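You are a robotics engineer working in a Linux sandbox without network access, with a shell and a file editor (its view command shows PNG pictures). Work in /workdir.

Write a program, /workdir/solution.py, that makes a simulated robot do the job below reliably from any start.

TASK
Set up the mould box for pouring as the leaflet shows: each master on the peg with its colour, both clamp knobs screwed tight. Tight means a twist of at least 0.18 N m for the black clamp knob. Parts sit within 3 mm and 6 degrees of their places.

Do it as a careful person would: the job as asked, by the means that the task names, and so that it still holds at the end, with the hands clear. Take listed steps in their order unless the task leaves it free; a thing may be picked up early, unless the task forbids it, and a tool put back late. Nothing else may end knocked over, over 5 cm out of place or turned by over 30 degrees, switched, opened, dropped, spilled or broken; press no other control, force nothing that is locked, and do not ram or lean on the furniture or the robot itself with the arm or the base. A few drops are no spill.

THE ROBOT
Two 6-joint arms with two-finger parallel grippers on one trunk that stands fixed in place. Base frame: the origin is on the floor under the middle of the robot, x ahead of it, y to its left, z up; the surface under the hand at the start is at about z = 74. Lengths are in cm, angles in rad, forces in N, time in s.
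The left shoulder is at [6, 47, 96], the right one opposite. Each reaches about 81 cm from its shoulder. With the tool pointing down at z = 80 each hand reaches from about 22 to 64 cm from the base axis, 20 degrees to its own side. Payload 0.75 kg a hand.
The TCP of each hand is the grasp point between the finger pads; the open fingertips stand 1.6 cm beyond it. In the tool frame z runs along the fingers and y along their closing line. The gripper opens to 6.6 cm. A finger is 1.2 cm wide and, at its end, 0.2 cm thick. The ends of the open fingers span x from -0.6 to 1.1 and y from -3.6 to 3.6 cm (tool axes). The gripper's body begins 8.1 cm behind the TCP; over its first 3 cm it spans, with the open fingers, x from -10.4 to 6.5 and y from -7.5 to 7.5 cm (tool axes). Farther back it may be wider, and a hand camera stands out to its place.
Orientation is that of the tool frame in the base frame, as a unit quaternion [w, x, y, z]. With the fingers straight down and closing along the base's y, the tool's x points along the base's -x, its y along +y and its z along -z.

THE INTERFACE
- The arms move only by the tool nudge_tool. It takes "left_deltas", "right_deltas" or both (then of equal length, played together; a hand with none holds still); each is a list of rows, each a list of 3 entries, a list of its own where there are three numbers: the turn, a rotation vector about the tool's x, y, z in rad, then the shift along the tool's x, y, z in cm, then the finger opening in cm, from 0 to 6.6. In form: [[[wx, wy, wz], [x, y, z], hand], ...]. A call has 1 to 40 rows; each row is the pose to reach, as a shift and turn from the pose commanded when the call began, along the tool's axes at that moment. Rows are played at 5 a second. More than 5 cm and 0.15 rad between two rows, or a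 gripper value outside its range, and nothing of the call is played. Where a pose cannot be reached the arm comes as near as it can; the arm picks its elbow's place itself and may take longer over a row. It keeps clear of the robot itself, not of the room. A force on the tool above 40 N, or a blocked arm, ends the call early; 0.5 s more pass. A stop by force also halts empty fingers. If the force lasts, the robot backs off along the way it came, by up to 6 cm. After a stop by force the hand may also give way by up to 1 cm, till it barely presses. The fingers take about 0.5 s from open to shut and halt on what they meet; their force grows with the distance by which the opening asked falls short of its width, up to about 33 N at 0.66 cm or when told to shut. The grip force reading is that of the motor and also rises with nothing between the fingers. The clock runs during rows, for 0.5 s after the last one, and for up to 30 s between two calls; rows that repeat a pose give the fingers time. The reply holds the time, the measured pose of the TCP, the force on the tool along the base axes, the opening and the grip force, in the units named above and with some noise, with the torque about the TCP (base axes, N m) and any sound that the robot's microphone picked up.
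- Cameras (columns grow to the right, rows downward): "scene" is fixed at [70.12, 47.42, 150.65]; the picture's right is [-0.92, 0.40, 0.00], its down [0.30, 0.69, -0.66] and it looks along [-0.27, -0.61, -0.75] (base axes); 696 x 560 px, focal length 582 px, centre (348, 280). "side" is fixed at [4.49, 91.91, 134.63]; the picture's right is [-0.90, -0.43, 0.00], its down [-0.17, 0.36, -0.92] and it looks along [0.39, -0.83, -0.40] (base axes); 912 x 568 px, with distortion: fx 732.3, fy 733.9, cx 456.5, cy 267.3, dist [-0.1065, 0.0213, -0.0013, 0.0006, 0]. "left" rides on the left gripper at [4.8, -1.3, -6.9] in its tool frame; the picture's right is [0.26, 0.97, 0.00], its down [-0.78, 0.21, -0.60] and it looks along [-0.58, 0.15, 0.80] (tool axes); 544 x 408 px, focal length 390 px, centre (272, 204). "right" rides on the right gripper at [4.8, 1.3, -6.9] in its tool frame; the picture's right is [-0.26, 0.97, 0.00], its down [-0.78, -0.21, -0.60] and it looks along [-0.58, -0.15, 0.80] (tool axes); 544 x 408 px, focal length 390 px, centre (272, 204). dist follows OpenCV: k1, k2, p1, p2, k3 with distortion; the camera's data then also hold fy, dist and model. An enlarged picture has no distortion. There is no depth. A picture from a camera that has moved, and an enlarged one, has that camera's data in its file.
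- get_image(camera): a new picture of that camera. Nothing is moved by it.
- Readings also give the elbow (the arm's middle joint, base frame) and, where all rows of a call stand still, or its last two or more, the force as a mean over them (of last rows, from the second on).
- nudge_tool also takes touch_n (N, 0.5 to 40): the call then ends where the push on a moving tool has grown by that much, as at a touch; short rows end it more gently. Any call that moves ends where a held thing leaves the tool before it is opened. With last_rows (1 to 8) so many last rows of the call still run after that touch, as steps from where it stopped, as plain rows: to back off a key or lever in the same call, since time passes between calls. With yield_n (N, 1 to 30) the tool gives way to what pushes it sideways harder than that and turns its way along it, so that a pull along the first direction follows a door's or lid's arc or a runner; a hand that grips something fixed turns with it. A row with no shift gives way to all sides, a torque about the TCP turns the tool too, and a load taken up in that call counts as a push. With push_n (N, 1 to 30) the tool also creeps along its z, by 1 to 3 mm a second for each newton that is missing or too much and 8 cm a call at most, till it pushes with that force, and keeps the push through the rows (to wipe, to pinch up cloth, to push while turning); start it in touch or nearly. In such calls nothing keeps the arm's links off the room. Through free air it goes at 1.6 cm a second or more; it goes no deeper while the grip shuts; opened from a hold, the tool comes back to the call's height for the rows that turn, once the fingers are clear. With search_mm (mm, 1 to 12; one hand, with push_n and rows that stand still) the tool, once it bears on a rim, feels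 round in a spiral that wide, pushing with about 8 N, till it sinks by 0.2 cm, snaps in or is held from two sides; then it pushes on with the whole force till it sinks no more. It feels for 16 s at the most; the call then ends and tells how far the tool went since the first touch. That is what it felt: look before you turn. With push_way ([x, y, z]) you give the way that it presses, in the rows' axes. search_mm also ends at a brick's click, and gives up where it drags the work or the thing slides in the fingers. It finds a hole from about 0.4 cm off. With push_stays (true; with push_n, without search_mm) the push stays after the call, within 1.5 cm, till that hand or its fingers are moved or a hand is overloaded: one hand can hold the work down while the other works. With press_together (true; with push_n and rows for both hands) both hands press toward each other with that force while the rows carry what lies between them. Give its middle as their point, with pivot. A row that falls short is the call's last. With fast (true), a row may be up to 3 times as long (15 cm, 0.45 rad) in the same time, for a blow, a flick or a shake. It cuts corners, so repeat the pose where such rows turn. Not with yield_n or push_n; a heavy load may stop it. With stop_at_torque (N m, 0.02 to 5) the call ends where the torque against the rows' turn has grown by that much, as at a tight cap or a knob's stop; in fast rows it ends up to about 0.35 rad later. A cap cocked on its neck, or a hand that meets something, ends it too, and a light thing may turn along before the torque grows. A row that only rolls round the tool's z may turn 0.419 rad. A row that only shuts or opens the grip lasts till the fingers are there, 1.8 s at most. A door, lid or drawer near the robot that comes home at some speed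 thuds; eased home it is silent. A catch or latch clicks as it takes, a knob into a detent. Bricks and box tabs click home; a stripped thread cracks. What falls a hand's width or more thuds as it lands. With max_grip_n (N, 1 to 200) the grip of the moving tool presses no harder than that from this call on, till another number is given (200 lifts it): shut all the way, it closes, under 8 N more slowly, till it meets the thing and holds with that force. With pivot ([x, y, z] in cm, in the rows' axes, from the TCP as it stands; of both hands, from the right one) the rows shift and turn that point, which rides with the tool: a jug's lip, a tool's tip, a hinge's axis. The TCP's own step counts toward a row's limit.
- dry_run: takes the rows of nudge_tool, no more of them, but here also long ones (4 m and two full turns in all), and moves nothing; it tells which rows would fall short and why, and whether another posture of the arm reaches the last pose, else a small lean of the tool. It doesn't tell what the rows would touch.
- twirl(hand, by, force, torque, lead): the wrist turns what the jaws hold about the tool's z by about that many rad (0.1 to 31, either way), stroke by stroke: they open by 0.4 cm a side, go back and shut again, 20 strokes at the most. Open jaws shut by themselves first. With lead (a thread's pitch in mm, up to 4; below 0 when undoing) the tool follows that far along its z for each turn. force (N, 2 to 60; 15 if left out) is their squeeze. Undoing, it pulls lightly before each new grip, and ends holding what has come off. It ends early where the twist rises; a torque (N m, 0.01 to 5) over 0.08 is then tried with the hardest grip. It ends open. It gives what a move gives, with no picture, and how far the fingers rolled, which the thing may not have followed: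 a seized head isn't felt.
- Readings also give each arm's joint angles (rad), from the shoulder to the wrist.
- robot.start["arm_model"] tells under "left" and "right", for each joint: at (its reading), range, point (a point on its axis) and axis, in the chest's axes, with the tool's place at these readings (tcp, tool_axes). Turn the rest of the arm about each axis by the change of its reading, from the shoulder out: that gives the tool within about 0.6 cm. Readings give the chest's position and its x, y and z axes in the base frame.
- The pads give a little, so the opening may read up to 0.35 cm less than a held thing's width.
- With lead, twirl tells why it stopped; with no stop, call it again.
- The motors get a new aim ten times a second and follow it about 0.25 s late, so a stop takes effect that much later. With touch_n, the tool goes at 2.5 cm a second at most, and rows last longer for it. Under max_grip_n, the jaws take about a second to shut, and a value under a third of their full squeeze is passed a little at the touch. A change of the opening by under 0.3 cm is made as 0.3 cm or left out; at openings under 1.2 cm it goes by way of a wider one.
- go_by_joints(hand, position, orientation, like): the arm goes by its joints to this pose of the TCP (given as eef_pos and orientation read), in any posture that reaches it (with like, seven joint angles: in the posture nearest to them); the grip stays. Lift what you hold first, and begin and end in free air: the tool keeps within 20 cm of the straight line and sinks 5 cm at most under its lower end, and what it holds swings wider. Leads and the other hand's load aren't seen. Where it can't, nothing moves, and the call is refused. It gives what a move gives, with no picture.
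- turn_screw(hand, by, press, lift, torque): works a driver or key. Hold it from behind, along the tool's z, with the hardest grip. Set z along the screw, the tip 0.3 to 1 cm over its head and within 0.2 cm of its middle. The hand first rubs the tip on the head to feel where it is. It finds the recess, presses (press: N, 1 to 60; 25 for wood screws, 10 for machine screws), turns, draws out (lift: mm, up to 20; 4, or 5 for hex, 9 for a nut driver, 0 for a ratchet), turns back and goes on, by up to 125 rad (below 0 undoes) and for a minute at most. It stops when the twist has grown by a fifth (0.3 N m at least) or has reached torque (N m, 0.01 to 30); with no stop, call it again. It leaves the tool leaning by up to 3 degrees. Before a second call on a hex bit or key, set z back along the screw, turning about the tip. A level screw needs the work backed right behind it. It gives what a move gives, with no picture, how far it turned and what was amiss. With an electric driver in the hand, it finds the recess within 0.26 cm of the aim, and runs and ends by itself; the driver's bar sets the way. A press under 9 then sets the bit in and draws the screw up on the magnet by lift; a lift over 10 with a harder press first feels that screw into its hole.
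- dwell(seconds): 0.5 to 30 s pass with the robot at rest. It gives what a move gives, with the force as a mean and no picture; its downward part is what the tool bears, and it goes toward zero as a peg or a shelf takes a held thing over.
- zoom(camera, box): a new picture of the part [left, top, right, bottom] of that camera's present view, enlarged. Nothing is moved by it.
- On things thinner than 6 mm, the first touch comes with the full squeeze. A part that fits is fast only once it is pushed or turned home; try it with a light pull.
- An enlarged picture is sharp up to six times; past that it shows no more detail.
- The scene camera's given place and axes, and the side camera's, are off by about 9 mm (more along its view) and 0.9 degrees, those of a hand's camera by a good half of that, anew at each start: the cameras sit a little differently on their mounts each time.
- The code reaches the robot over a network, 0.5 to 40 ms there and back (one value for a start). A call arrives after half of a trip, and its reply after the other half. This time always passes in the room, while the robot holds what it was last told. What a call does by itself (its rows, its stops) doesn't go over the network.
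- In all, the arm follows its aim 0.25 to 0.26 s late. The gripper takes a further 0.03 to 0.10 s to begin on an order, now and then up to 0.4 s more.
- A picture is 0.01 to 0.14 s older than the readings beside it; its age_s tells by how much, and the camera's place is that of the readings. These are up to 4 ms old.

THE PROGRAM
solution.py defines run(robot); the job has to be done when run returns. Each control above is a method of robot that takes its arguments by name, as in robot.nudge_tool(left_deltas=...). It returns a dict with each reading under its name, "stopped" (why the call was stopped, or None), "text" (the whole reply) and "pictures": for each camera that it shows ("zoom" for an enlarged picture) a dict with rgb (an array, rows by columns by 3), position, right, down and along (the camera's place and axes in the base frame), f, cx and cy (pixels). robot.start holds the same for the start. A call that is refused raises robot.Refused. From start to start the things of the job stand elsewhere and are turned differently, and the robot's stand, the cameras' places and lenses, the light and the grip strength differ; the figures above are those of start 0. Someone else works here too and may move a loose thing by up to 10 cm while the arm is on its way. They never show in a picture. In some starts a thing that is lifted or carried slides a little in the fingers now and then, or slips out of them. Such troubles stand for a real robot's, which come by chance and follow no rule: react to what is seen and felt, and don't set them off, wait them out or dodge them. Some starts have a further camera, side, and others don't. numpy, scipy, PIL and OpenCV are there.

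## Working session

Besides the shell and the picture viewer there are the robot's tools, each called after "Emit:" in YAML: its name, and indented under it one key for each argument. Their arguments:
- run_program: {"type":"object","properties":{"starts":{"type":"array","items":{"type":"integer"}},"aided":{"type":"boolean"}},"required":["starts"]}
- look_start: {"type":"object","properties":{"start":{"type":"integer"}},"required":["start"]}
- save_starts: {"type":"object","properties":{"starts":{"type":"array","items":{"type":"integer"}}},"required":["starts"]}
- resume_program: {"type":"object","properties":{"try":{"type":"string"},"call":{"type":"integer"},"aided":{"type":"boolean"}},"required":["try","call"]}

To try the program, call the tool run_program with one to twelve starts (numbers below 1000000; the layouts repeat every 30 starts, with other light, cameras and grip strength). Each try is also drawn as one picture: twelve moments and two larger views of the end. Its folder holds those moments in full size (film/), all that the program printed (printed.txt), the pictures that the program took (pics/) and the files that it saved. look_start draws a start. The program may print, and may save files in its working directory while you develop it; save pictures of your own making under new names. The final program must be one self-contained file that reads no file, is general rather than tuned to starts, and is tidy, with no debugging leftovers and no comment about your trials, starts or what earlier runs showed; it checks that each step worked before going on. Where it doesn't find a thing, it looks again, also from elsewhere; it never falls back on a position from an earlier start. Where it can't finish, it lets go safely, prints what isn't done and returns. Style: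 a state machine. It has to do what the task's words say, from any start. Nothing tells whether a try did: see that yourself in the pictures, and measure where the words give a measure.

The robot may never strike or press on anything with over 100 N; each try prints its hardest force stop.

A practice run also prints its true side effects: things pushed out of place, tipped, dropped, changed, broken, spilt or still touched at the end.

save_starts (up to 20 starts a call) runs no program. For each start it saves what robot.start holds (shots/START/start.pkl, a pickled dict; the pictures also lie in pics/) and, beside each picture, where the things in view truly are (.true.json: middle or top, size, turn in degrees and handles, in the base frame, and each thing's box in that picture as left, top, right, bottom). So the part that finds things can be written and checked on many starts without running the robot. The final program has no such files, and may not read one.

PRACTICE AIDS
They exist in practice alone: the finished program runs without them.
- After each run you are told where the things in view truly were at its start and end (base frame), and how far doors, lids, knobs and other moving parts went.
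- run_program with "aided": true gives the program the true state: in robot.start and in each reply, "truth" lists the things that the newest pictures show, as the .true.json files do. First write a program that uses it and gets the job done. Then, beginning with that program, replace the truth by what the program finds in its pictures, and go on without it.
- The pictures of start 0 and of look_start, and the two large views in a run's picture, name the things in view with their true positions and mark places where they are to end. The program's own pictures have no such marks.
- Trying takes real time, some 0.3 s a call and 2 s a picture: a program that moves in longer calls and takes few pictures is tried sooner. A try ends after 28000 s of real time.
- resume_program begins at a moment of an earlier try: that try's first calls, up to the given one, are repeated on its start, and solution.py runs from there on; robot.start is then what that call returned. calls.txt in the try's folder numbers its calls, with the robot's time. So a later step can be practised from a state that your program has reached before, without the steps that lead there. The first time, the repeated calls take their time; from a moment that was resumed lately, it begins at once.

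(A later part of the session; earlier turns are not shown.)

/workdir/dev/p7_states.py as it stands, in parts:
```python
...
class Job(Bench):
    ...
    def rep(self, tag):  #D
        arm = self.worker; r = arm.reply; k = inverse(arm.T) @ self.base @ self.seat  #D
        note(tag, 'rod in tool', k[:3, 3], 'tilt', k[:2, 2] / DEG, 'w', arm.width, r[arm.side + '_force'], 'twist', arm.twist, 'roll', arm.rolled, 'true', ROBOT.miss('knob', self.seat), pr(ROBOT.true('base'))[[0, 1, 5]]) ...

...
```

Emit:
run_program:
  starts: [40,41,51]
  aided: true

```text
start 40: the program ran to its end; ended at 586 s after 632 calls; force stops 0; side effects: none; picture: runs/027_start40/film.png
truly, at the start (base frame, cm): mould box base middle [50.1, -15.1, 78.4], turned -56.0 degrees; grey nozzle master middle [48.0, 5.8, 76.1], turned -90.0 degrees; red nose master middle [48.0, 18.2, 76.2], turned -90.0 degrees; yellow tank master middle [48.0, 12.0, 76.2], turned -90.0 degrees; long mould wall middle [66.0, 15.5, 77.0], turned -90.0 degrees; short mould wall middle [55.5, 17.5, 77.0], turned -90.0 degrees; long mould wall middle [61.0, 15.5, 77.0], turned -90.0 degrees; short mould wall middle [55.5, 7.5, 77.0], turned -90.0 degrees; green clamp cross middle [62.7, -40.8, 75.7], turned -88.0 degrees; orange pouring cup middle [49.5, -35.3, 76.3], turned -88.0 degrees; black clamp knob middle [49.8, -42.1, 75.2], turned -88.0 degrees; black clamp knob middle [50.0, -48.3, 75.2], turned -88.0 degrees; cream mould tray middle [56.0, 12.0, 74.7], turned -90.0 degrees; grey mould tray middle [55.7, -41.1, 74.8], turned -88.0 degrees; blue t-shirt middle [53.7, 40.8, 78.6], its own corners (two of the hem, then the upper outer ends) [[54.3, 43.5, 78.6], [44.5,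 39.6, 74.1], [52.2, 43.3, 74.1], [60.3, 29.2, 74.1]], the middle of its top edge [52.7, 37.7, 74.7], 12% lying open; mould leaflet middle [80.6, -14.4, 87.3], turned -89.0 degrees
truly, at the end (base frame, cm): mould box base middle [29.0, -2.0, 78.4], turned -21.0 degrees; grey nozzle master middle [48.1, 7.3, 76.1], turned -93.0 degrees; red nose master middle [48.9, 19.7, 76.2], turned -93.0 degrees; yellow tank master middle [48.5, 13.5, 76.2], turned -93.0 degrees; long mould wall middle [66.7, 15.9, 77.0], turned -94.0 degrees; short mould wall middle [56.3, 18.5, 77.0], turned -93.0 degrees; long mould wall middle [61.7, 16.2, 77.0], turned -94.0 degrees; short mould wall middle [55.7, 8.6, 77.0], turned -94.0 degrees; green clamp cross middle [29.0, -2.1, 81.0], turned -21.0 degrees; orange pouring cup middle [49.7, -34.9, 76.3], turned -88.0 degrees; black clamp knob middle [36.8, -5.0, 82.2], turned -158.0 degrees; black clamp knob middle [21.1, 1.0, 82.2], turned 74.0 degrees; cream mould tray middle [56.5, 13.1, 74.7], turned -94.0 degrees; blue t-shirt middle [53.7, 40.8, 78.6], its own corners (two of the hem, then the upper outer ends) [[54.3, 43.5, 78.6], [44.5, 39.6, 74.1], [52.2, 43.3, 74.1], [60.3, 29.2, 74.1]], the middle of its top edge [52.7, 37.7, 74.7], 12% lying open

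start 41: the program ran to its end; ended at 577 s after 581 calls; force stops 0; side effects: none; picture: runs/027_start41/film.png
truly, at the start (base frame, cm): mould box base middle [56.6, 1.5, 78.4], turned 20.0 degrees; grey nozzle master middle [48.0, 20.8, 76.1], turned -90.0 degrees; red nose master middle [48.0, 33.2, 76.2], turned -90.0 degrees; yellow tank master middle [48.0, 27.0, 76.2], turned -90.0 degrees; long mould wall middle [66.0, 30.5, 77.0], turned -90.0 degrees; short mould wall middle [55.5, 32.5, 77.0], turned -90.0 degrees; long mould wall middle [61.0, 30.5, 77.0], turned -90.0 degrees; short mould wall middle [55.5, 22.5, 77.0], turned -90.0 degrees; green clamp cross middle [61.6, -24.6, 75.7], turned -84.0 degrees; orange pouring cup middle [48.0, -19.9, 76.3], turned -84.0 degrees; black clamp knob middle [48.7, -26.7, 75.2], turned -84.0 degrees; black clamp knob middle [49.3, -32.9, 75.2], turned -84.0 degrees; cream mould tray middle [56.0, 27.0, 74.7], turned -90.0 degrees; grey mould tray middle [54.6, -25.3, 74.8], turned -84.0 degrees; blue t-shirt middle [53.7, 55.8, 78.6], its own corners (two of the hem, then the upper outer ends) [[54.3, 58.5, 78.6], [44.5, 54.6, 74.1], [52.2, 58.3, 74.1], [60.3, 44.2, 74.1]], the middle of its top edge [52.7, 52.7, 74.7], 12% lying open
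truly, at the end (base frame, cm): mould box base middle [28.6, -2.1, 78.4], turned 1.0 degrees; grey nozzle master middle [48.0, 20.8, 76.1], turned -90.0 degrees; red nose master middle [48.0, 33.2, 76.2], turned -90.0 degrees; yellow tank master middle [48.0, 27.0, 76.2], turned -90.0 degrees; long mould wall middle [66.0, 30.5, 77.0], turned -90.0 degrees; short mould wall middle [55.5, 32.5, 77.0], turned -90.0 degrees; long mould wall middle [61.0, 30.5, 77.0], turned -90.0 degrees; short mould wall middle [55.5, 22.5, 77.0], turned -90.0 degrees; green clamp cross middle [28.6, -2.1, 81.0], turned 1.0 degrees; orange pouring cup middle [48.1, -19.9, 76.3], turned -84.0 degrees; black clamp knob middle [37.0, -1.9, 82.2], turned -179.0 degrees; black clamp knob middle [20.2, -2.2, 82.2], turned -137.0 degrees; cream mould tray middle [56.0, 27.0, 74.7], turned -90.0 degrees; grey mould tray middle [54.6, -25.3, 74.8], turned -84.0 degrees; mould leaflet middle [81.7, -0.3, 87.3], turned -89.0 degrees

start 51: the program ran to its end; ended at 589 s after 548 calls; force stops 0; side effects: none; picture: runs/027_start51/film.png
truly, at the start (base frame, cm): mould box base middle [57.4, -5.2, 78.4], turned -94.0 degrees; grey nozzle master middle [48.0, 15.8, 76.1], turned -90.0 degrees; red nose master middle [48.0, 28.2, 76.2], turned -90.0 degrees; yellow tank master middle [48.0, 22.0, 76.2], turned -90.0 degrees; long mould wall middle [66.0, 25.5, 77.0], turned -90.0 degrees; short mould wall middle [55.5, 27.5, 77.0], turned -90.0 degrees; long mould wall middle [61.0, 25.5, 77.0], turned -90.0 degrees; short mould wall middle [55.5, 17.5, 77.0], turned -90.0 degrees; green clamp cross middle [61.6, -29.4, 75.7], turned -91.0 degrees; orange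 pouring cup middle [48.7, -23.2, 76.3], turned -91.0 degrees; black clamp knob middle [48.6, -30.0, 75.2], turned -91.0 degrees; black clamp knob middle [48.5, -36.2, 75.2], turned -91.0 degrees; cream mould tray middle [56.0, 22.0, 74.7], turned -90.0 degrees; blue t-shirt middle [53.7, 50.8, 78.6], its own corners (two of the hem, then the upper outer ends) [[54.3, 53.5, 78.6], [44.5, 49.6, 74.1], [52.2, 53.3, 74.1], [60.3, 39.2, 74.1]], the middle of its top edge [52.7, 47.7, 74.7], 12% lying open
truly, at the end (base frame, cm): mould box base middle [29.6, -2.7, 78.4], turned -156.0 degrees; grey nozzle master middle [48.0, 15.8, 76.1], turned -90.0 degrees; red nose master middle [48.0, 28.2, 76.2], turned -90.0 degrees; yellow tank master middle [48.0, 22.0, 76.2], turned -90.0 degrees; long mould wall middle [66.0, 25.5, 77.0], turned -90.0 degrees; short mould wall middle [55.5, 27.5, 77.0], turned -90.0 degrees; long mould wall middle [61.0, 25.5, 77.0], turned -90.0 degrees; short mould wall middle [55.5, 17.5, 77.0], turned -90.0 degrees; green clamp cross middle [29.7, -2.8, 81.0], turned -156.0 degrees; orange pouring cup middle [47.2, -26.4, 76.3], turned -83.0 degrees; black clamp knob middle [21.9, -6.1, 82.2], turned -125.0 degrees; black clamp knob middle [37.3, 0.6, 82.2], turned 104.0 degrees; cream mould tray middle [56.0, 22.0, 74.7], turned -90.0 degrees; grey mould tray middle [53.9, -31.6, 74.8], turned -83.0 degrees; mould leaflet middle [81.8, -4.2, 87.3], turned -91.0 degrees
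```

```bash
cd /workdir; f() { W=190 ./l $1 | grep "PECK\|again\|open rod\|taken\|turned\|tighten r\|relaxed\|STRIP\|SETBACK\|STOPPED\|TEXT" | sed 's/rod in tool//;s/stopped in row//' ; }; f 027_start40 | head -75
```

```text
 37.5 TEXT right hand out of reach, approached as far as the arm can: row 5 (row 5: the arm would meet the robot's body; short by 0.8 cm and 0.035 rad)
 114.8 PECK cross 0 [0. 0.] [-0.07 -0.16 2.87 -0.68 -0.41 -0.06] -> [0.04 0.09 1.52 0.16 -0.72 0.06] [-0.5, 0.6, 0.2]
 144.8 PECK knob 0 [0. 0.] [0.12 0. 1.8 -0.01 -0.33 0.04] -> [-0.09 -0.1 0.47 -0.24 0.73 0.04] [-0.4, -0.6, 4.5]
 151.1 open  [0.41 -0.05 1.91] tilt [-0.24 0.27] w 4.4 [0.2, -0.6, -1.8] twist -0.01 roll -2.841 true [0.03 0.01 0.6 -0. -0. -120.] [29.5 -0.5 -21.]
 153.1 taken  [0.38 -0.06 1.97] tilt [-0.2 0.16] w 2.83 [3.8, 3.9, -0.6] twist 0.02 roll -2.842 true [0.03 0.01 0.6 -0. -0. -120.] [29.5 -0.5 -21.]
 161.5 STOPPED nudge_tool  33 (right hand): the torque grew by the amount asked; the commanded pose is now the measured one
 161.5 turned  [0.44 0.15 1.71] tilt [0.22 -0.21] w 2.6 [1.1, 3.5, 3.2] twist -0.071 roll 1.219 true [0.03 0.01 0.6 0. 0. 22.] [29.5 -0.6 -21.]
 167.9 open  [0.22 -0.09 1.75] tilt [0.39 0.67] w 4.4 [2.8, 2.6, -2.5] twist -0.07 roll -1.007 true [-0.08 0.06 0.6 0. 0. 23.] [29.3 -1.6 -26.]
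 169.4 taken  [0.15 -0.04 1.74] tilt [0.46 0.36] w 2.63 [4.0, 4.6, 0.3] twist -0.029 roll -1.011 true [-0. 0.05 0.6 0. 0. 25.] [29.3 -1.6 -27.]
 170.5 tighten  [0.14 -0.05 1.74] tilt [0.47 0.34] w 2.63 [5.3, 6.1, -0.1] twist 0.031 roll -0.981 true [-0. 0.05 0.6 0. 0. 24.] [29.3 -1.6 -27.]
 171.6 tighten  [0.14 -0.05 1.74] tilt [0.5 0.16] w 2.63 [1.2, 2.1, -0.7] twist 0.02 roll -0.936 true [-0. 0.05 0.6 0. 0. 21.] [29.3 -1.6 -27.]
 172.6 tighten  [0.12 -0.07 1.74] tilt [0.51 0.15] w 2.63 [0.6, -0.6, -0.2] twist 0.039 roll -0.899 true [-0. 0.05 0.6 0. 0. 19.] [29.3 -1.6 -27.]
 173.7 tighten  [0.11 -0.07 1.75] tilt [0.51 0.13] w 2.63 [1.1, 0.9, -0.3] twist 0.069 roll -0.86 true [-0. 0.05 0.6 0. 0. 17.] [29.3 -1.6 -27.]
 174.9 tighten  [0.01 -0.14 1.76] tilt [0.74 0.22] w 2.63 [0.3, 0.1, -1.0] twist -0.0 roll -0.808 true [-0.09 0.1 0.6 0. 0. 14.] [29.3 -1.7 -27.]
 176.1 tighten  [0. -0.14 1.77] tilt [0.74 0.2] w 2.63 [2.2, 2.2, -0.5] twist 0.031 roll -0.779 true [-0.09 0.1 0.6 0. 0. 13.] [29.3 -1.7 -27.]
 177.2 tighten  [-0. -0.14 1.77] tilt [0.74 0.18] w 2.63 [0.9, 0.1, -1.0] twist 0.031 roll -0.741 true [-0.09 0.1 0.6 0. 0. 11.] [29.3 -1.7 -27.]
 178.2 tighten  [-0.01 -0.13 1.78] tilt [0.83 0.08] w 2.63 [3.4, 3.4, 0.0] twist 0.062 roll -0.695 true [-0.09 0.1 0.6 0. 0. 8.] [29.3 -1.7 -27.]
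 179.3 tighten  [-0.01 -0.13 1.78] tilt [0.75 0.14] w 2.63 [2.0, 1.7, 0.0] twist 0.061 roll -0.66 true [-0.09 0.1 0.6 0. 0. 6.] [29.3 -1.7 -27.]
 180.4 tighten  [-0.02 -0.13 1.79] tilt [0.75 0.11] w 2.63 [2.1, 0.7, 0.1] twist 0.031 roll -0.615 true [-0.09 0.1 0.6 0. 0. 4.] [29.3 -1.7 -27.]
 181.4 tighten  [-0.02 -0.13 1.8] tilt [0.75 0.09] w 2.63 [1.9, 0.6, -0.5] twist 0.06 roll -0.576 true [-0. 0.05 0.6 0. 0. 2.] [29.2 -1.7 -27.]
 182.5 tighten  [-0.03 -0.12 1.81] tilt [0.74 -0.09] w 2.63 [1.3, 0.6, -0.1] twist 0.051 roll -0.532 true [-0. 0.05 0.6 0. 0. -1.] [29.2 -1.7 -27.]
 183.6 tighten  [-0.03 -0.11 1.81] tilt [0.74 -0.11] w 2.63 [2.7, 2.0, -0.6] twist 0.021 roll -0.497 true [-0. 0.05 0.6 0. 0. -3.] [29.2 -1.7 -27.]
 184.6 tighten  [-0.03 -0.11 1.8] tilt [0.73 -0.13] w 2.63 [2.1, 2.1, -0.8] twist 0.08 roll -0.46 true [-0. 0.05 0.6 0. 0. -5.] [29.2 -1.7 -27.]
 188.9 open  [0.29 0.02 2.01] tilt [-0.04 0.53] w 4.42 [4.6, 5.4, -0.7] twist 0.041 roll -2.851 true [-0. 0.05 0.5 0. 0. -4.] [29.3 -1.7 -27.]
 190.9 taken  [0.4 -0.02 2.04] tilt [-0.25 0.09] w 2.8 [4.2, 5.6, 0.7] twist 0.04 roll -2.865 true [-0. 0.05 0.5 0. 0. -4.] [29.3 -1.7 -27.]
 201.1 turned  [0.56 0.02 1.88] tilt [-0.19 -0.2] w 2.77 [4.2, 4.1, 1.0] twist 0.019 roll 2.833 true [-0.09 0.1 0.5 0. 0. 26.] [29.3 -1.8 -27.]
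 205.5 open  [0.35 0.02 2.15] tilt [-0.07 -0.04] w 4.37 [3.4, 4.2, -0.6] twist -0.011 roll -2.845 true [-0.09 0.1 0.5 0. 0. 26.] [29.3 -1.8 -27.]
 207.9 taken  [0.27 -0.03 2.17] tilt [0.03 -0.] w 2.83 [0.3, -0.3, -0.1] twist 0.02 roll -2.847 true [-0.09 0.1 0.5 0. 0. 26.] [29.3 -1.8 -27.]
 220.0 turned  [0.32 -0.04 2.1] tilt [0.05 -0.15] w 2.83 [1.2, 1.3, -2.0] twist 0.031 roll 2.855 true [-0. 0.05 0.4 0. 0. 60.] [29.3 -1.8 -27.]
 226.6 open  [0.34 0.06 2.18] tilt [-0.33 0.27] w 4.42 [-3.4, -4.2, 0.2] twist 0.0 roll -2.837 true [-0. 0.05 0.4 0. 0. 60.] [29.3 -1.8 -27.]
 228.7 taken  [0.26 -0.04 2.15] tilt [-0.51 0.45] w 2.83 [-2.0, -4.0, 0.4] twist 0.02 roll -2.835 true [-0. 0.05 0.4 0. 0. 61.] [29.3 -1.8 -27.]
 240.4 turned  [0.4 -0.13 1.96] tilt [-1.02 0.14] w 2.77 [2.0, -0.1, -2.3] twist 0.011 roll 2.861 true [-0.08 0.06 0.3 0. 0. 113.] [29.5 -1.6 -26.]
 247.7 open  [0.18 -0.02 2.21] tilt [-0.41 0.3] w 4.37 [-0.3, 0.6, -0.1] twist 0.01 roll -2.85 true [-0.08 0.06 0.3 0. 0. 113.] [29.5 -1.6 -26.]
 249.8 taken  [0.18 -0.02 2.2] tilt [-0.41 0.3] w 2.8 [-0.5, -1.0, 3.3] twist 0.03 roll -2.85 true [-0.08 0.06 0.3 0. 0. 113.] [29.5 -1.6 -26.]
 261.1 turned  [0.38 -0.04 1.93] tilt [-0.61 -0.23] w 2.77 [1.1, 1.1, -2.4] twist 0.03 roll 2.844 true [0.01 0. 0.2 0. 0. 144.] [29.5 -1.6 -26.]
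 266.9 open  [0.29 -0.09 2.03] tilt [-0.12 0.06] w 4.37 [-0.7, -0.6, -0.7] twist 0.011 roll -2.836 true [0.01 0. 0.2 0. 0. 144.] [29.5 -1.6 -26.]
 269.0 taken  [0.33 -0.03 2.05] tilt [-0.13 0.42] w 2.8 [-0.4, -0.1, 0.6] twist -0.01 roll -2.829 true [0.01 0. 0.2 0. 0. 144.] [29.5 -1.6 -26.]
 281.9 turned  [0.53 0. 1.82] tilt [-0.66 0.21] w 2.8 [1.9, 2.1, -3.7] twist 0.02 roll 2.875 true [0.01 0. 0.1 0. 0. 174.] [29.5 -1.7 -26.]
 288.6 open  [0.35 0.02 2.05] tilt [-0.41 0.32] w 4.4 [2.1, 1.8, -1.0] twist -0.01 roll -2.842 true [0.01 0. 0.1 0. 0. 174.] [29.5 -1.7 -26.]
 290.7 taken  [0.12 -0.01 2.3] tilt [0.06 0.37] w 2.8 [-1.5, -2.3, -0.8] twist -0.01 roll -2.839 true [0.01 0. 0.1 0. 0. 174.] [29.5 -1.7 -26.]
 301.7 turned  [0.36 -0.08 2.] tilt [-0.2 0.25] w 2.77 [4.0, 4.3, 0.3] twist 0.05 roll 2.86 true [0.06 0.08 0. -0. -0. -156.] [29.6 -1.6 -26.]
 309.1 open  [0.22 -0.03 2.13] tilt [-0.28 0.57] w 4.37 [-1.5, -2.9, 0.4] twist -0.0 roll -2.841 true [0.06 0.08 0. -0. -0. -156.] [29.6 -1.6 -26.]
 311.0 taken  [0.18 -0.01 2.11] tilt [-0.11 0.75] w 2.83 [-1.2, -0.6, 2.8] twist -0.01 roll -2.837 true [0.06 0.08 0. -0. -0. -156.] [29.6 -1.6 -26.]
 315.5 STOPPED nudge_tool  12 (right hand): the torque grew by the amount asked; the commanded pose is now the measured one
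 315.5 turned  [-0.84 -0.04 2.1] tilt [1.22 1.09] w 2.63 [2.1, 0.5, 1.8] twist -0.049 roll -1.41 true [-0.15 0.07 0. 0. 0. 172.] [29.7 -1.6 -25.]
 319.8 open  [0.34 0.06 2.06] tilt [0.35 0.29] w 4.42 [-1.8, -1.0, 1.0] twist 0.0 roll -1.007 true [-0.15 0.07 0. 0. 0. 172.] [29.7 -1.6 -25.]
 320.9 taken  [0.36 0.1 2.06] tilt [0.32 0.04] w 2.77 [-4.4, -4.8, -0.3] twist 0.02 roll -1.004 true [-0.01 0.09 0. 0. 0. 172.] [29.7 -1.6 -25.]
 322.0 tighten  [0.36 0.11 2.06] tilt [0.32 0.03] w 2.77 [-0.2, 0.4, 3.0] twist 0.17 roll -0.994 true [-0.01 0.09 0. 0. 0. 171.] [29.7 -1.6 -25.]
 323.0 tighten  [0.36 0.1 2.06] tilt [0.33 0.01] w 2.77 [0.8, 1.2, 1.4] twist 0.211 roll -0.952 true [-0.01 0.09 0. 0. 0. 169.] [29.7 -1.6 -25.]
 324.1 tighten  [0.37 0.09 2.06] tilt [0.33 -0.] w 2.77 [0.4, 0.5, 0.9] twist 0.271 roll -0.918 true [-0.01 0.09 0. 0. 0. 167.] [29.7 -1.6 -25.]
 325.2 tighten  [0.38 0.09 2.06] tilt [0.33 -0.02] w 2.77 [0.4, 0.9, 1.5] twist 0.221 roll -0.872 true [-0.01 0.09 0. 0. 0. 167.] [29.7 -1.6 -25.]
 326.3 tighten  [0.37 0.09 2.06] tilt [0.33 -0.04] w 2.77 [2.5, 2.1, 3.6] twist 0.191 roll -0.826 true [-0.01 0.09 0. 0. 0. 166.] [29.7 -1.6 -25.]
 327.3 tighten  [0.38 0.08 2.06] tilt [0.33 -0.06] w 2.74 [0.0, -1.5, 1.6] twist 0.171 roll -0.786 true [-0.01 0.09 0. 0. 0. 166.] [29.7 -1.6 -25.]
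 328.4 tighten  [0.4 0.07 2.05] tilt [0.33 -0.07] w 2.74 [2.5, 2.3, 3.6] twist 0.211 roll -0.752 true [-0.01 0.09 0. 0. 0. 166.] [29.7 -1.6 -25.]
 329.5 tighten  [0.42 0.08 2.04] tilt [0.1 -0.19] w 2.72 [3.7, 4.1, 5.0] twist 0.27 roll -0.718 true [-0.01 0.09 0. 0. 0. 166.] [29.7 -1.6 -25.]
 330.6 tighten  [0.43 0.07 2.04] tilt [0.09 -0.2] w 2.72 [2.8, 2.3, 3.8] twist 0.28 roll -0.685 true [-0.01 0.09 0. 0. 0. 164.] [29.7 -1.6 -25.]
 331.6 tighten  [0.44 0.07 2.03] tilt [0.01 -0.3] w 2.72 [1.3, 2.0, 3.5] twist 0.3 roll -0.648 true [-0.01 0.09 0. 0. 0. 163.] [29.7 -1.6 -25.]
 332.5 relaxed  [0.44 0.07 2.03] tilt [0.01 -0.3] w 2.72 [-3.4, -4.8, 0.3] twist -0.06 roll -0.645 true [-0.01 0.09 0. 0. 0. 163.] [29.7 -1.6 -25.]
 363.7 PECK knob 0 [0. 0.] [0.1 -0.02 1.91 -0.03 0.01 -0.11] -> [-0.03 -0.03 0.45 0.22 1.29 -0.22] [0.0, 0.3, 1.5]
 369.7 open  [0.49 0.1 1.87] tilt [-0.74 -0.11] w 4.42 [0.9, 4.3, -2.0] twist -0.01 roll -2.842 true [0.02 0.05 0.6 -0. -0. -135.] [29.7 -1.6 -25.]
 372.6 taken  [0.52 -0.06 1.88] tilt [-0.8 -0.01] w 2.63 [1.3, 4.2, 0.0] twist 0.001 roll -2.844 true [0.02 0.05 0.6 -0. -0. -134.] [29.7 -1.6 -25.]
 379.2 STOPPED nudge_tool  28 (right hand): the torque grew by the amount asked; the commanded pose is now the measured one
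 379.2 turned  [0.36 0.18 1.88] tilt [0.73 -0.08] w 2.63 [0.6, 0.2, -1.7] twist -0.02 roll 0.654 true [-0.02 -0.12 0.6 0. 0. 23.] [29.5 -1.7 -24.]
 384.3 open  [0.38 -0.05 1.95] tilt [-0.43 0.23] w 4.45 [1.4, 5.4, -1.1] twist -0.021 roll -0.977 true [-0.02 -0.12 0.6 0. 0. 23.] [29.5 -1.7 -24.]
 385.4 taken  [0.38 -0.03 1.96] tilt [-0.52 0.02] w 2.77 [2.4, 7.5, -0.3] twist -0.022 roll -0.975 true [-0.03 -0.02 0.6 0. 0. 23.] [29.5 -1.7 -24.]
 386.5 tighten  [0.38 -0.06 1.96] tilt [-0.42 -0.02] w 2.77 [1.2, 4.8, 1.0] twist 0.09 roll -0.944 true [-0.03 -0.02 0.6 0. 0. 21.] [29.5 -1.7 -24.]
 387.6 tighten  [0.37 -0.07 1.96] tilt [-0.58 -0.06] w 2.77 [2.9, 7.4, -0.2] twist 0.07 roll -0.909 true [-0.03 -0.02 0.6 0. 0. 19.] [29.5 -1.7 -24.]
 388.6 tighten  [0.33 -0.17 1.97] tilt [-0.38 0.1] w 2.77 [0.3, 2.2, -1.3] twist 0.02 roll -0.864 true [0.11 -0.06 0.6 0. 0. 16.] [29.5 -1.8 -23.]
 389.7 tighten  [0.32 -0.18 1.97] tilt [-0.48 0.16] w 2.77 [0.7, 1.2, 0.3] twist 0.04 roll -0.829 true [0.11 -0.06 0.6 0. 0. 14.] [29.5 -1.8 -23.]
 390.8 tighten  [0.3 -0.19 1.97] tilt [-0.38 0.12] w 2.77 [-0.7, 0.7, -0.7] twist 0.06 roll -0.784 true [0.11 -0.06 0.6 0. 0. 11.] [29.5 -1.8 -23.]
 391.9 tighten  [0.31 -0.19 1.96] tilt [-0.58 0.24] w 2.77 [0.2, 1.2, -0.1] twist 0.06 roll -0.749 true [0.11 -0.06 0.6 0. 0. 9.] [29.5 -1.8 -23.]
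 392.9 tighten  [0.29 -0.19 1.97] tilt [-0.54 0.1] w 2.77 [2.3, 6.1, -0.3] twist 0.059 roll -0.707 true [0.11 -0.06 0.6 0. 0. 7.] [29.5 -1.8 -23.]
 394.0 tighten  [0.26 -0.23 1.97] tilt [-0.48 0.21] w 2.77 [-0.2, 0.5, -1.3] twist 0.021 roll -0.66 true [-0. 0.02 0.6 0. 0. 4.] [29.5 -1.8 -23.]
 395.1 tighten  [0.24 -0.25 1.96] tilt [-0.48 0.22] w 2.77 [-0.1, 0.9, -0.5] twist 0.0 roll -0.623 true [0.01 -0.08 0.6 0. 0. 2.] [29.4 -1.8 -23.]
 396.3 tighten  [0.22 -0.26 1.96] tilt [-0.45 0.07] w 2.77 [-0.2, 0.2, 0.3] twist 0.02 roll -0.579 true [0.01 -0.08 0.6 0. 0. -0.] [29.4 -1.8 -23.]
```

```bash
cd /workdir; ls; ls dev; wc -l dev/p*.py dev/d_debug.py; cat dev/mk.sh; cat l; cat dev/t14.py
```

```text
__pycache__
all_truth.txt
dev
l
lib0.py
pics
runs
shots
solution.py
start0
v
basefits.pkl
bf2.pkl
common.py
d_debug.py
dl.py
dn.py
ed.py
f1.py
f10.py
f11.py
f12.py
f13.py
f14.py
f2.py
f3.py
f4.py
f5.py
f6.py
f7.py
f8.py
f9.py
g1.py
g2.py
g3.py
g4.py
g5.py
g6.py
g7.py
g8.py
h1.py
h2.py
h3.py
h4.py
k1.py
k2.py
lf.pkl
meas0.py
mk.sh
mont.py
old
p0_head.py
p1_solid.py
p2_fingers.py
p2_shapes.py
p3_vision.py
p4_arm.py
p4_chain.py
p5_grasp.py
p5b_find.py
p6_job.py
p7_states.py
plot.py
shapes2.pkl
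shapes2.py
shapes_par.py
t1.py
t10.py
t11.py
t12.py
t13.py
t14.py
t2.py
t3.py
t4.py
t5.py
t6.py
t7.py
t8.py
t9.py
tc.py
   86 dev/p0_head.py
   81 dev/p1_solid.py
   16 dev/p2_fingers.py
   75 dev/p2_shapes.py
  230 dev/p3_vision.py
  327 dev/p4_arm.py
   36 dev/p4_chain.py
   71 dev/p5_grasp.py
   63 dev/p5b_find.py
  274 dev/p6_job.py
  349 dev/p7_states.py
   13 dev/plot.py
   83 dev/d_debug.py
 1704 total
#!/bin/bash
# mk.sh [RUN CALL [STATE]] ; EXTRA=file
cd /workdir/dev; cat p0_head.py p1_solid.py p2_shapes.py p3_vision.py p4_arm.py p5_grasp.py p5b_find.py p6_job.py p7_states.py d_debug.py $EXTRA > ../solution.py
if [ -n "$1" ]; then echo "RESUME = '$(ls /workdir/runs/$1*/s$(printf %04d $2).pkl)', ${3:-None}" >> ../solution.py; fi
python3 -m py_compile ../solution.py
#!/bin/bash
# l RUN [from-time [to-time]] [grep -v pattern]
cat /workdir/runs/$1*/log.txt | awk -v a=${2:-0} -v b=${3:-99999} '$1>=a && $1<=b' | sed 's/  */ /g;s/\[ /[/g;s/ \]/]/g;s/np.float64//g;s/array//g' | grep -v "${4:-^$}" | cut -c1-${W:-200}
STEPS[:] = STEPS[7:]
_t = Job.tighten
def tighten(self):
    s = _t(self)
    if s == self.next_step and self.step == 2:
        arm = self.worker; self.thing = Thing('knob', self.base @ self.seat); self.done.discard(2)
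        arm.move(shifted(arm.T, -3.5 * UP), speed=1.5); self.take_knob(-1.0, 200); arm.lower(1.2)
        for k in range(25):
            arm.roll(0.05, 0.05); self.rep('STRIP')
        arm.play([arm.q]); arm.grip(4.4); arm.move(shifted(arm.T, 4 * UP), speed=1.5)
        return None
    return s
Job.tighten = tighten
```

```bash
cd /workdir; cat dev/p7_states.py
```

```text
# ---------------------------------------------------------------- the job

class Job(Bench):
    """The state machine. Each state is a method that returns the next one; a Setback leads to recover."""

    def __init__(self, robot):
        super().__init__(robot)
        self.calibrated = False
        self.hint = None
        self.setbacks = 0
        self.worker = None

    def prepare(self):
        """Finds where each camera sits on its hand."""
        for arm in self.arms.values():
            for x, y in ((33, 36), (32, 26), (27, 20)):
                self.travel(arm, tool((x, y * arm.sign, 94)))
                if arm.find_mount():
                    break
        return self.find_base

    def find_base(self):
        spots = SPOTS if self.base is None else [self.base[:2, 3], *sorted(SPOTS, key=lambda s: norm(s - self.base[:2, 3]))]
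        for spot in spots:
            view = self.overlook(spot)
            fit = view and search_base(view, self.assembly(), spot)
            if fit:
                show('base', view, [(BASE, fit.T)])  #D
                self.base = level(fit.T, PLATE)
                self.calibration.forget_base()
                return self.bring_base
        raise Setback('the base is not to be seen')

    def bring_base(self):
        """Draws the base by a post out from between the trays to where both arms reach it."""
        if self.within_reach():
            return self.next_step if self.calibrated else self.calibrate
        planned = self.base
        arm, grasp, goals = self.plan_drag()
        note('drag', arm.side, pr(grasp), [pr(G)[[0, 1, 5]] for G in goals])  #D
        self.park(self.other(arm))
        self.travel(arm, arm.within(back(planned @ grasp, 12)))
        if not self.learn(arm):
            return self.find_base
        if norm(offset(self.base, planned)[:3]) > 3:
            self.calibration.forget_base()
            return self.bring_base
        T = self.base @ grasp
        arm.move(back(T, 3.5), opening=3.2)
        arm.move(T, speed=1.5)
        arm.grip(0, max_grip_n=200)
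        note('post width', arm.width, po(arm.T, T))  #D
        if abs(arm.width - 1.85) > 0.4:
            raise Setback('missed the post')
        try:
            for G in goals:
                arm.drag(G @ grasp)
        finally:
            self.base = level(arm.T @ inverse(grasp), PLATE)
            self.calibration.forget_base()
        arm.grip(3.2)
        arm.move(back(arm.T, 3), speed=1.5)
        self.travel(arm, arm.within(arm.aimed(self.base[:3, 3], tool(yaw=-arm.sign * 0.7), 30)))
        return self.bring_base if self.learn(arm) else self.find_base

    def calibrate(self):
        """Looks at the base from several sides with each hand, which tells the errors of the joints' readings."""
        for arm in self.arms.values():
            self.park(self.other(arm))
            for yaw, distance, pitch, x, y in ((0, 26, 0, 0, 3), (1.57, 24, -0.35, -2, 0), (2.15, 28, 0.55, 0, 0)):
                point = self.base[:3, 3] + [x, y * arm.sign, 0]
                self.travel(arm, arm.within(arm.aimed(point, tool(yaw=-arm.sign * yaw, pitch=pitch), distance)))
                if not self.learn(arm):
                    return self.find_base
        note('zero', [a.zero / DEG for a in self.arms.values()], pr(self.base), pr(ROBOT.true('base')))  #D
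        self.calibrated = True
        return self.survey

    def survey(self):
        """Looks over the table, from the likeliest spot outward, till each part that is still to be fitted is found."""
        if self.hint is None:
            looks = [(spot, 1) for spot in [(56, -27), (56, -43), (56, -12), (56, 12), (56, 27), (56, 40)]]
        else:
            looks = [(self.hint, 3)]
        looks += [(spot, 3) for spot in sorted(SPOTS, key=lambda s: norm(s - (STATION if self.hint is None else self.hint)))]
        for spot, rests in looks:
            view = self.overlook(spot) if self.missing() else None
            for kind in self.missing() if view else ():
                radius = 0.8 * KINDS[kind].half + 1.5
                for point in seeds(view, MATERIALS[SHAPES[kind][0].material], radius, self.around()):
                    fit = kind in self.missing() and search(view, kind, point, radius, RESTS[kind][:rests], self.around())
                    if fit:
                        self.loose.append(Thing(kind, fit.T))
                        note('FOUND', kind, pr(fit.T), 'true', ROBOT.nearest(kind, fit.T))  #D
            if view: show('survey', view, [t.body for t in self.loose[::-1]])  #D
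        self.hint = None
        return self.next_step

    def next_step(self):
        self.thing = None
        self.step = next((k for k in range(len(STEPS)) if k not in self.done), None)
        if self.step is None:
            return self.finish
        things = [t for t in self.loose if t.kind == STEPS[self.step][0]]
        if not things:
            raise Setback(f'the {STEPS[self.step][0]} is not to be seen')
        self.thing = min(things, key=lambda t: t.T[0, 3] - 100 * t.T[2, 2])
        return self.pick

    def mislaid(self):
        """Forgets the current part's place, and looks for it there first."""
        self.hint = self.thing.body[1][:2, 3]
        self.loose.remove(self.thing)
        self.thing = None
        return self.survey

    def pick(self):
        thing, kind = self.thing, KINDS[self.thing.kind]
        plan = self.plan(thing)
        if plan is None:
            note('NO PLAN', thing.kind, pr(thing.T))  #D
            return self.give_up
        arm, grasp, leaning = plan
        note('plan', thing.kind, arm.side, 'tip', apply(grasp, TIP), 'way', grasp[:3, 2], 'lean', po(leaning, grasp)[3:], arm.chain.stretch(thing.T @ leaning))  #D
        _, self.seat, self.rise = min(self.seats(arm, thing.kind, grasp), key=lambda s: s[0])
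        planned = thing.T
        T = planned @ leaning
        top = max(apply(planned, s.points)[:, 2].max() for s in SHAPES[thing.kind])
        clear = (top + 0.9 - apply(T, TIP)[2]) / -T[2, 2]
        self.make_room(arm, T)
        self.travel(arm, arm.within(arm.aimed(apply(planned, middle(thing.kind)), T, 22)), kind.width + 3)
        if not self.see(arm, thing):
            return self.mislaid
        arm.move(arm.within(back(thing.T @ leaning, clear)))
        if not self.see(arm, thing):
            return self.mislaid
        if norm(offset(thing.T, planned) * [1, 1, 1, 5, 5, 5]) > 1.5:
            return self.pick
        T = thing.T @ leaning
        self.missed.append(T)
        arm.move(back(T, clear), opening=kind.width + 1.6)
        arm.move(T, speed=1.2)
        arm.settle(T, 0.3, 1)
        leans = norm(offset(leaning, grasp)[3:]) > 0.01
        arm.grip(0, max_grip_n=6 if leans else kind.grip)
        note('at grasp', po(arm.T, T), 'width', arm.width)  #D
        thing.arm, thing.held = arm, inverse(arm.T @ inverse(leaning) @ grasp) @ thing.T
        thing.held[1, 3] = 0
        arm.move(shifted(arm.T, 1.6 * UP), speed=0.8)
        if leans:
            arm.grip(0, max_grip_n=kind.grip)
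        arm.move(arm.within(shifted(arm.T, 4.5 * UP)), speed=1.5)
        if not self.holds():
            raise Setback(f'missed the {thing.kind}')
        self.missed.pop()
        view = arm.look()
        fit = self.fit_held([view], (), np.diag(np.square([0.2, 0.2, 0.2, 0.01, 0.01, 0.02 if kind.half else 1e-3])))
        note('in hand', arm.width, fit.support, fit.count, po(fit.T, thing.body[1])); show('held', view, [(SHAPES[thing.kind], fit.T)])  #D
        if fit.support > 0.6 and not kind.half:
            thing.held = inverse(arm.T) @ fit.T
        return self.carry

    def carry(self):
        thing, kind, arm = self.thing, KINDS[self.thing.kind], self.thing.arm
        grasp = inverse(thing.held)
        _, self.seat, self.rise = min(self.seats(arm, thing.kind, grasp), key=lambda s: s[0], default=(0, self.seat, self.rise))
        note('seat', pr(self.seat), self.rise)  #D
        entering = self.base @ shifted(self.seat, kind.entry * UP)
        self.watch(arm, (SHAPES[thing.kind], entering), grasp, 30 + 2 * min(self.setbacks, 4))
        self.travel(arm, self.raised(arm, self.goal(kind.entry + 1.5)))
        view = self.other(arm).look()
        view.fixed += [hand(arm.T, arm.width)]
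        seen = self.see_base(view, [thing.body])
        if seen is None:
            raise Setback('the base is not where it was')
        if norm(offset(seen.T, self.base) * [1, 1, 0, 0, 0, 10]) > 1.5:
            self.base = level(seen.T, PLATE)
            return self.carry
        arm.move(self.goal(kind.entry + 1.5))
        if not self.holds():
            raise Setback(f'lost the {thing.kind}')
        return self.insert

    def insert(self):
        """Lines the part up just over its guide and lowers it lightly; lifts and aims again where it bears on a rim."""
        thing, kind, arm = self.thing, KINDS[self.thing.kind], self.thing.arm
        spread = np.diag(np.square([0.3, 0.3, 0.3, 0.03, 0.03, 0.03] if kind.half else [0.1, 0.1, 0.1, 0.004, 0.004, 1e-3]))
        self.measure(arm, spread)
        for attempt in range(12):
            reach = 0.7 * np.sqrt(max(attempt - 1, 0)) if not kind.half else 0.5 * np.sqrt(max(attempt - 2, 0)) * (attempt % 2)
            aside = np.multiply(kind.play, reach) * [np.cos(2.4 * attempt), np.sin(2.4 * attempt)]
            for _ in range(3):
                arm.move(self.goal(kind.entry + 0.5, aside), speed=1.0)
                if 0.25 < self.progress()[2, 3] - kind.entry < 0.9:
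                    break
            arm.trim(thing.held, self.goal(kind.entry, aside) @ thing.held, kind.play, kind.half)
            before = self.progress()
            arm.lower(before[2, 3] - kind.entry + 1.0, 4)
            if 0.12 < kind.entry - self.progress()[2, 3] < 0.6:
                note('  again', pr(self.progress()), arm.reply[arm.side + '_force'])  #D
                arm.lower(0.9, 2)
            note('PECK', thing.kind, attempt, aside, pr(before), '->', pr(self.progress()), arm.reply[arm.side + '_force'])  #D
            if not self.holds():
                raise Setback(f'lost the {thing.kind}')
            if not kind.half and self.progress()[2, 3] < kind.entry - 0.45:
                return self.screw if thing.kind == 'knob' else self.seat_part
            if (kind.half or attempt % 3 == 0) and self.measure(arm, spread):
                depth = kind.entry - apply(self.progress(), [(-kind.half, 0, 0), (kind.half, 0, 0)])[:, 2]
                note('SEEN', pr(self.progress()), 'depth', depth, 'true', ROBOT.miss(thing.kind, self.seat))  #D
                if depth.min() > 0.45:
                    return self.screw if thing.kind == 'knob' else self.seat_part
                if not kind.half and attempt == 0:
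                    # The height at which the part bears tells its distance from the camera better than its outline does.
                    ray = unit(thing.body[1][:3, 3] - (arm.T @ arm.mount)[:3, 3])
                    thing.held = inverse(arm.T) @ shifted(thing.body[1], ray * np.clip(depth[0], -0.4, 0.2) / ray[2])
                    spread[:3, :3] = 0.01 * (np.eye(3) - 0.999 * np.outer(ray, ray))
        raise Setback(f'the {thing.kind} does not go in')

    def seat_part(self):
        thing, arm = self.thing, self.thing.arm
        arm.move(self.goal(self.rise), speed=0.6)
        note('home', pr(self.progress()), arm.reply[arm.side + '_force'])  #D
        thing.arm, thing.T, self.worker = None, self.base @ self.seat, arm
        arm.grip(arm.width + 0.8)
        arm.move(shifted(arm.T, 5 * UP), speed=1.5)
        return self.check

    def screw(self):
        """Runs the knob down stroke by stroke, with a grip so light that it slips before the thread is strained."""
        thing = self.thing
        if thing.arm:
            thing.arm, thing.T, self.worker = None, self.base @ shifted(self.seat, 0.6 * UP), thing.arm
        for _ in range(10):
            self.take_knob(-2.85, 8)
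            self.turn_knob(5.7, 0.13, stop_at_torque=0.1)
            if self.worker.stopped:
                return self.tighten
        return self.tighten

    def rep(self, tag):  #D
        arm = self.worker; r = arm.reply; k = inverse(arm.T) @ self.base @ self.seat  #D
        note(tag, 'rod in tool', k[:3, 3], 'tilt', k[:2, 2] / DEG, 'w', arm.width, r[arm.side + '_force'], 'twist', arm.twist, 'roll', arm.rolled, 'true', ROBOT.miss('knob', self.seat), pr(ROBOT.true('base'))[[0, 1, 5]])  #D

    def take_knob(self, rolled, force):
        """Lets go of the knob, rolls the hand to this angle, centres the fingertips on the rod and grips again."""
        arm = self.worker
        arm.grip(4.4)
        arm.roll(rolled - arm.rolled)
        self.measure(arm, np.diag(np.square([0.1, 0.1, 0.3, 0.005, 0.005, 0.5])))
        T = tool(apply(self.base @ self.seat, 0.45 * UP), yaw_of(arm.T) + np.pi)
        arm.settle(T, 0.15, 3)
        self.rep('open')  #D
        arm.grip(0, max_grip_n=force)
        self.rep('taken')  #D
        if abs(arm.width - 2.75) > 0.3:
            raise Setback('missed the knob')

    def turn_knob(self, angle, step, **options):
        """Turns the hand clockwise about the fingertips' middle."""
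        arm, count = self.worker, int(angle / step) + 1
        poses = [arm.T @ pose(TIP) @ flat(0, 0, 0, angle * k / count) @ pose(-TIP) for k in range(1, count + 1)]
        arm.move(*poses, speed=4, **options)
        self.rep('turned')  #D

    def tighten(self):
        arm = self.worker
        self.take_knob(-1.0, 200)
        for k in range(14):
            arm.roll(0.04, 0.04)
            self.rep('tighten')  #D
            if arm.twist > 0.3:
                break
        else:
            return self.screw
        arm.play([arm.q])
        self.rep('relaxed')  #D
        arm.grip(4.4)
        arm.move(shifted(arm.T, 4 * UP), speed=1.5)
        self.loose.remove(self.thing)
        self.done.add(self.step)
        return self.next_step

    def check(self):
        """Looks whether the part sits in its place; if not, it is taken up again."""
        thing, kind = self.thing, KINDS[self.thing.kind]
        spread = np.diag(np.square([0.3, 0.3, 0.5, 0.05, 0.05, 0.05 if kind.half else 0.5 if thing.kind == 'knob' else 1e-3]))
        if not self.measure(self.worker, spread):
            return self.mislaid
        ends = apply(self.progress(), [(-kind.half, 0, 0), (kind.half, 0, 0)])
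        note('CHECK', thing.kind, pr(self.progress()), ends[:, 2], 'true', ROBOT.miss(thing.kind, self.seat))  #D
        if thing.kind != 'knob' and (ends[:, 2].max() > 0.55 or norm(self.progress()[:2, 3]) > 0.6):
            raise Setback(f'the {thing.kind} is not home')
        self.loose.remove(thing)
        self.done.add(self.step)
        self.setbacks = 0
        return self.next_step

    def recover(self):
        """Brings both hands back into free air, and takes the job up where it stands."""
        self.setbacks += 1
        if self.setbacks > 5:
            return self.give_up
        lost = self.thing and self.thing.arm and not self.holds()
        if lost:
            self.thing.T, self.thing.arm = self.thing.body[1], None
        self.withdraw()
        if lost:
            return self.mislaid
        if self.thing and self.thing.arm:
            return self.carry
        if not self.calibrated:
            return self.find_base
        return self.survey

    def withdraw(self):
        """Lifts the hands straight up, opening an empty one a little first, and parks them."""
        for arm in self.arms.values():
            if lowest([hand(arm.T, arm.width)]) < CRUISE - 0.5:
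                if not self.load(arm):
                    arm.grip(max(arm.width, 0.6) + 0.8)
                arm.move(self.raised(arm, arm.T), speed=1.5)
        for arm in sorted(self.arms.values(), key=lambda a: -a.sign * a.T[1, 3]):
            self.park(arm)

    def give_up(self):
        left = [kind for k, (kind, _) in enumerate(STEPS) if k not in self.done]
        print('Not done:', ', '.join(left))
        return None

    def finish(self):
        self.withdraw()
        print('The mould box is set up.')
        return None


def run(robot):
    robot = debug_robot(robot)  #D
    job = Job(robot)
    state = job.prepare
    state = debug_resume(robot, state); job = state.__self__  #D
    while state:
        debug_save(state)  #D
        try:
            state = state()
        except Setback as setback:
            note('SETBACK', setback)  #D
            state = job.recover
```

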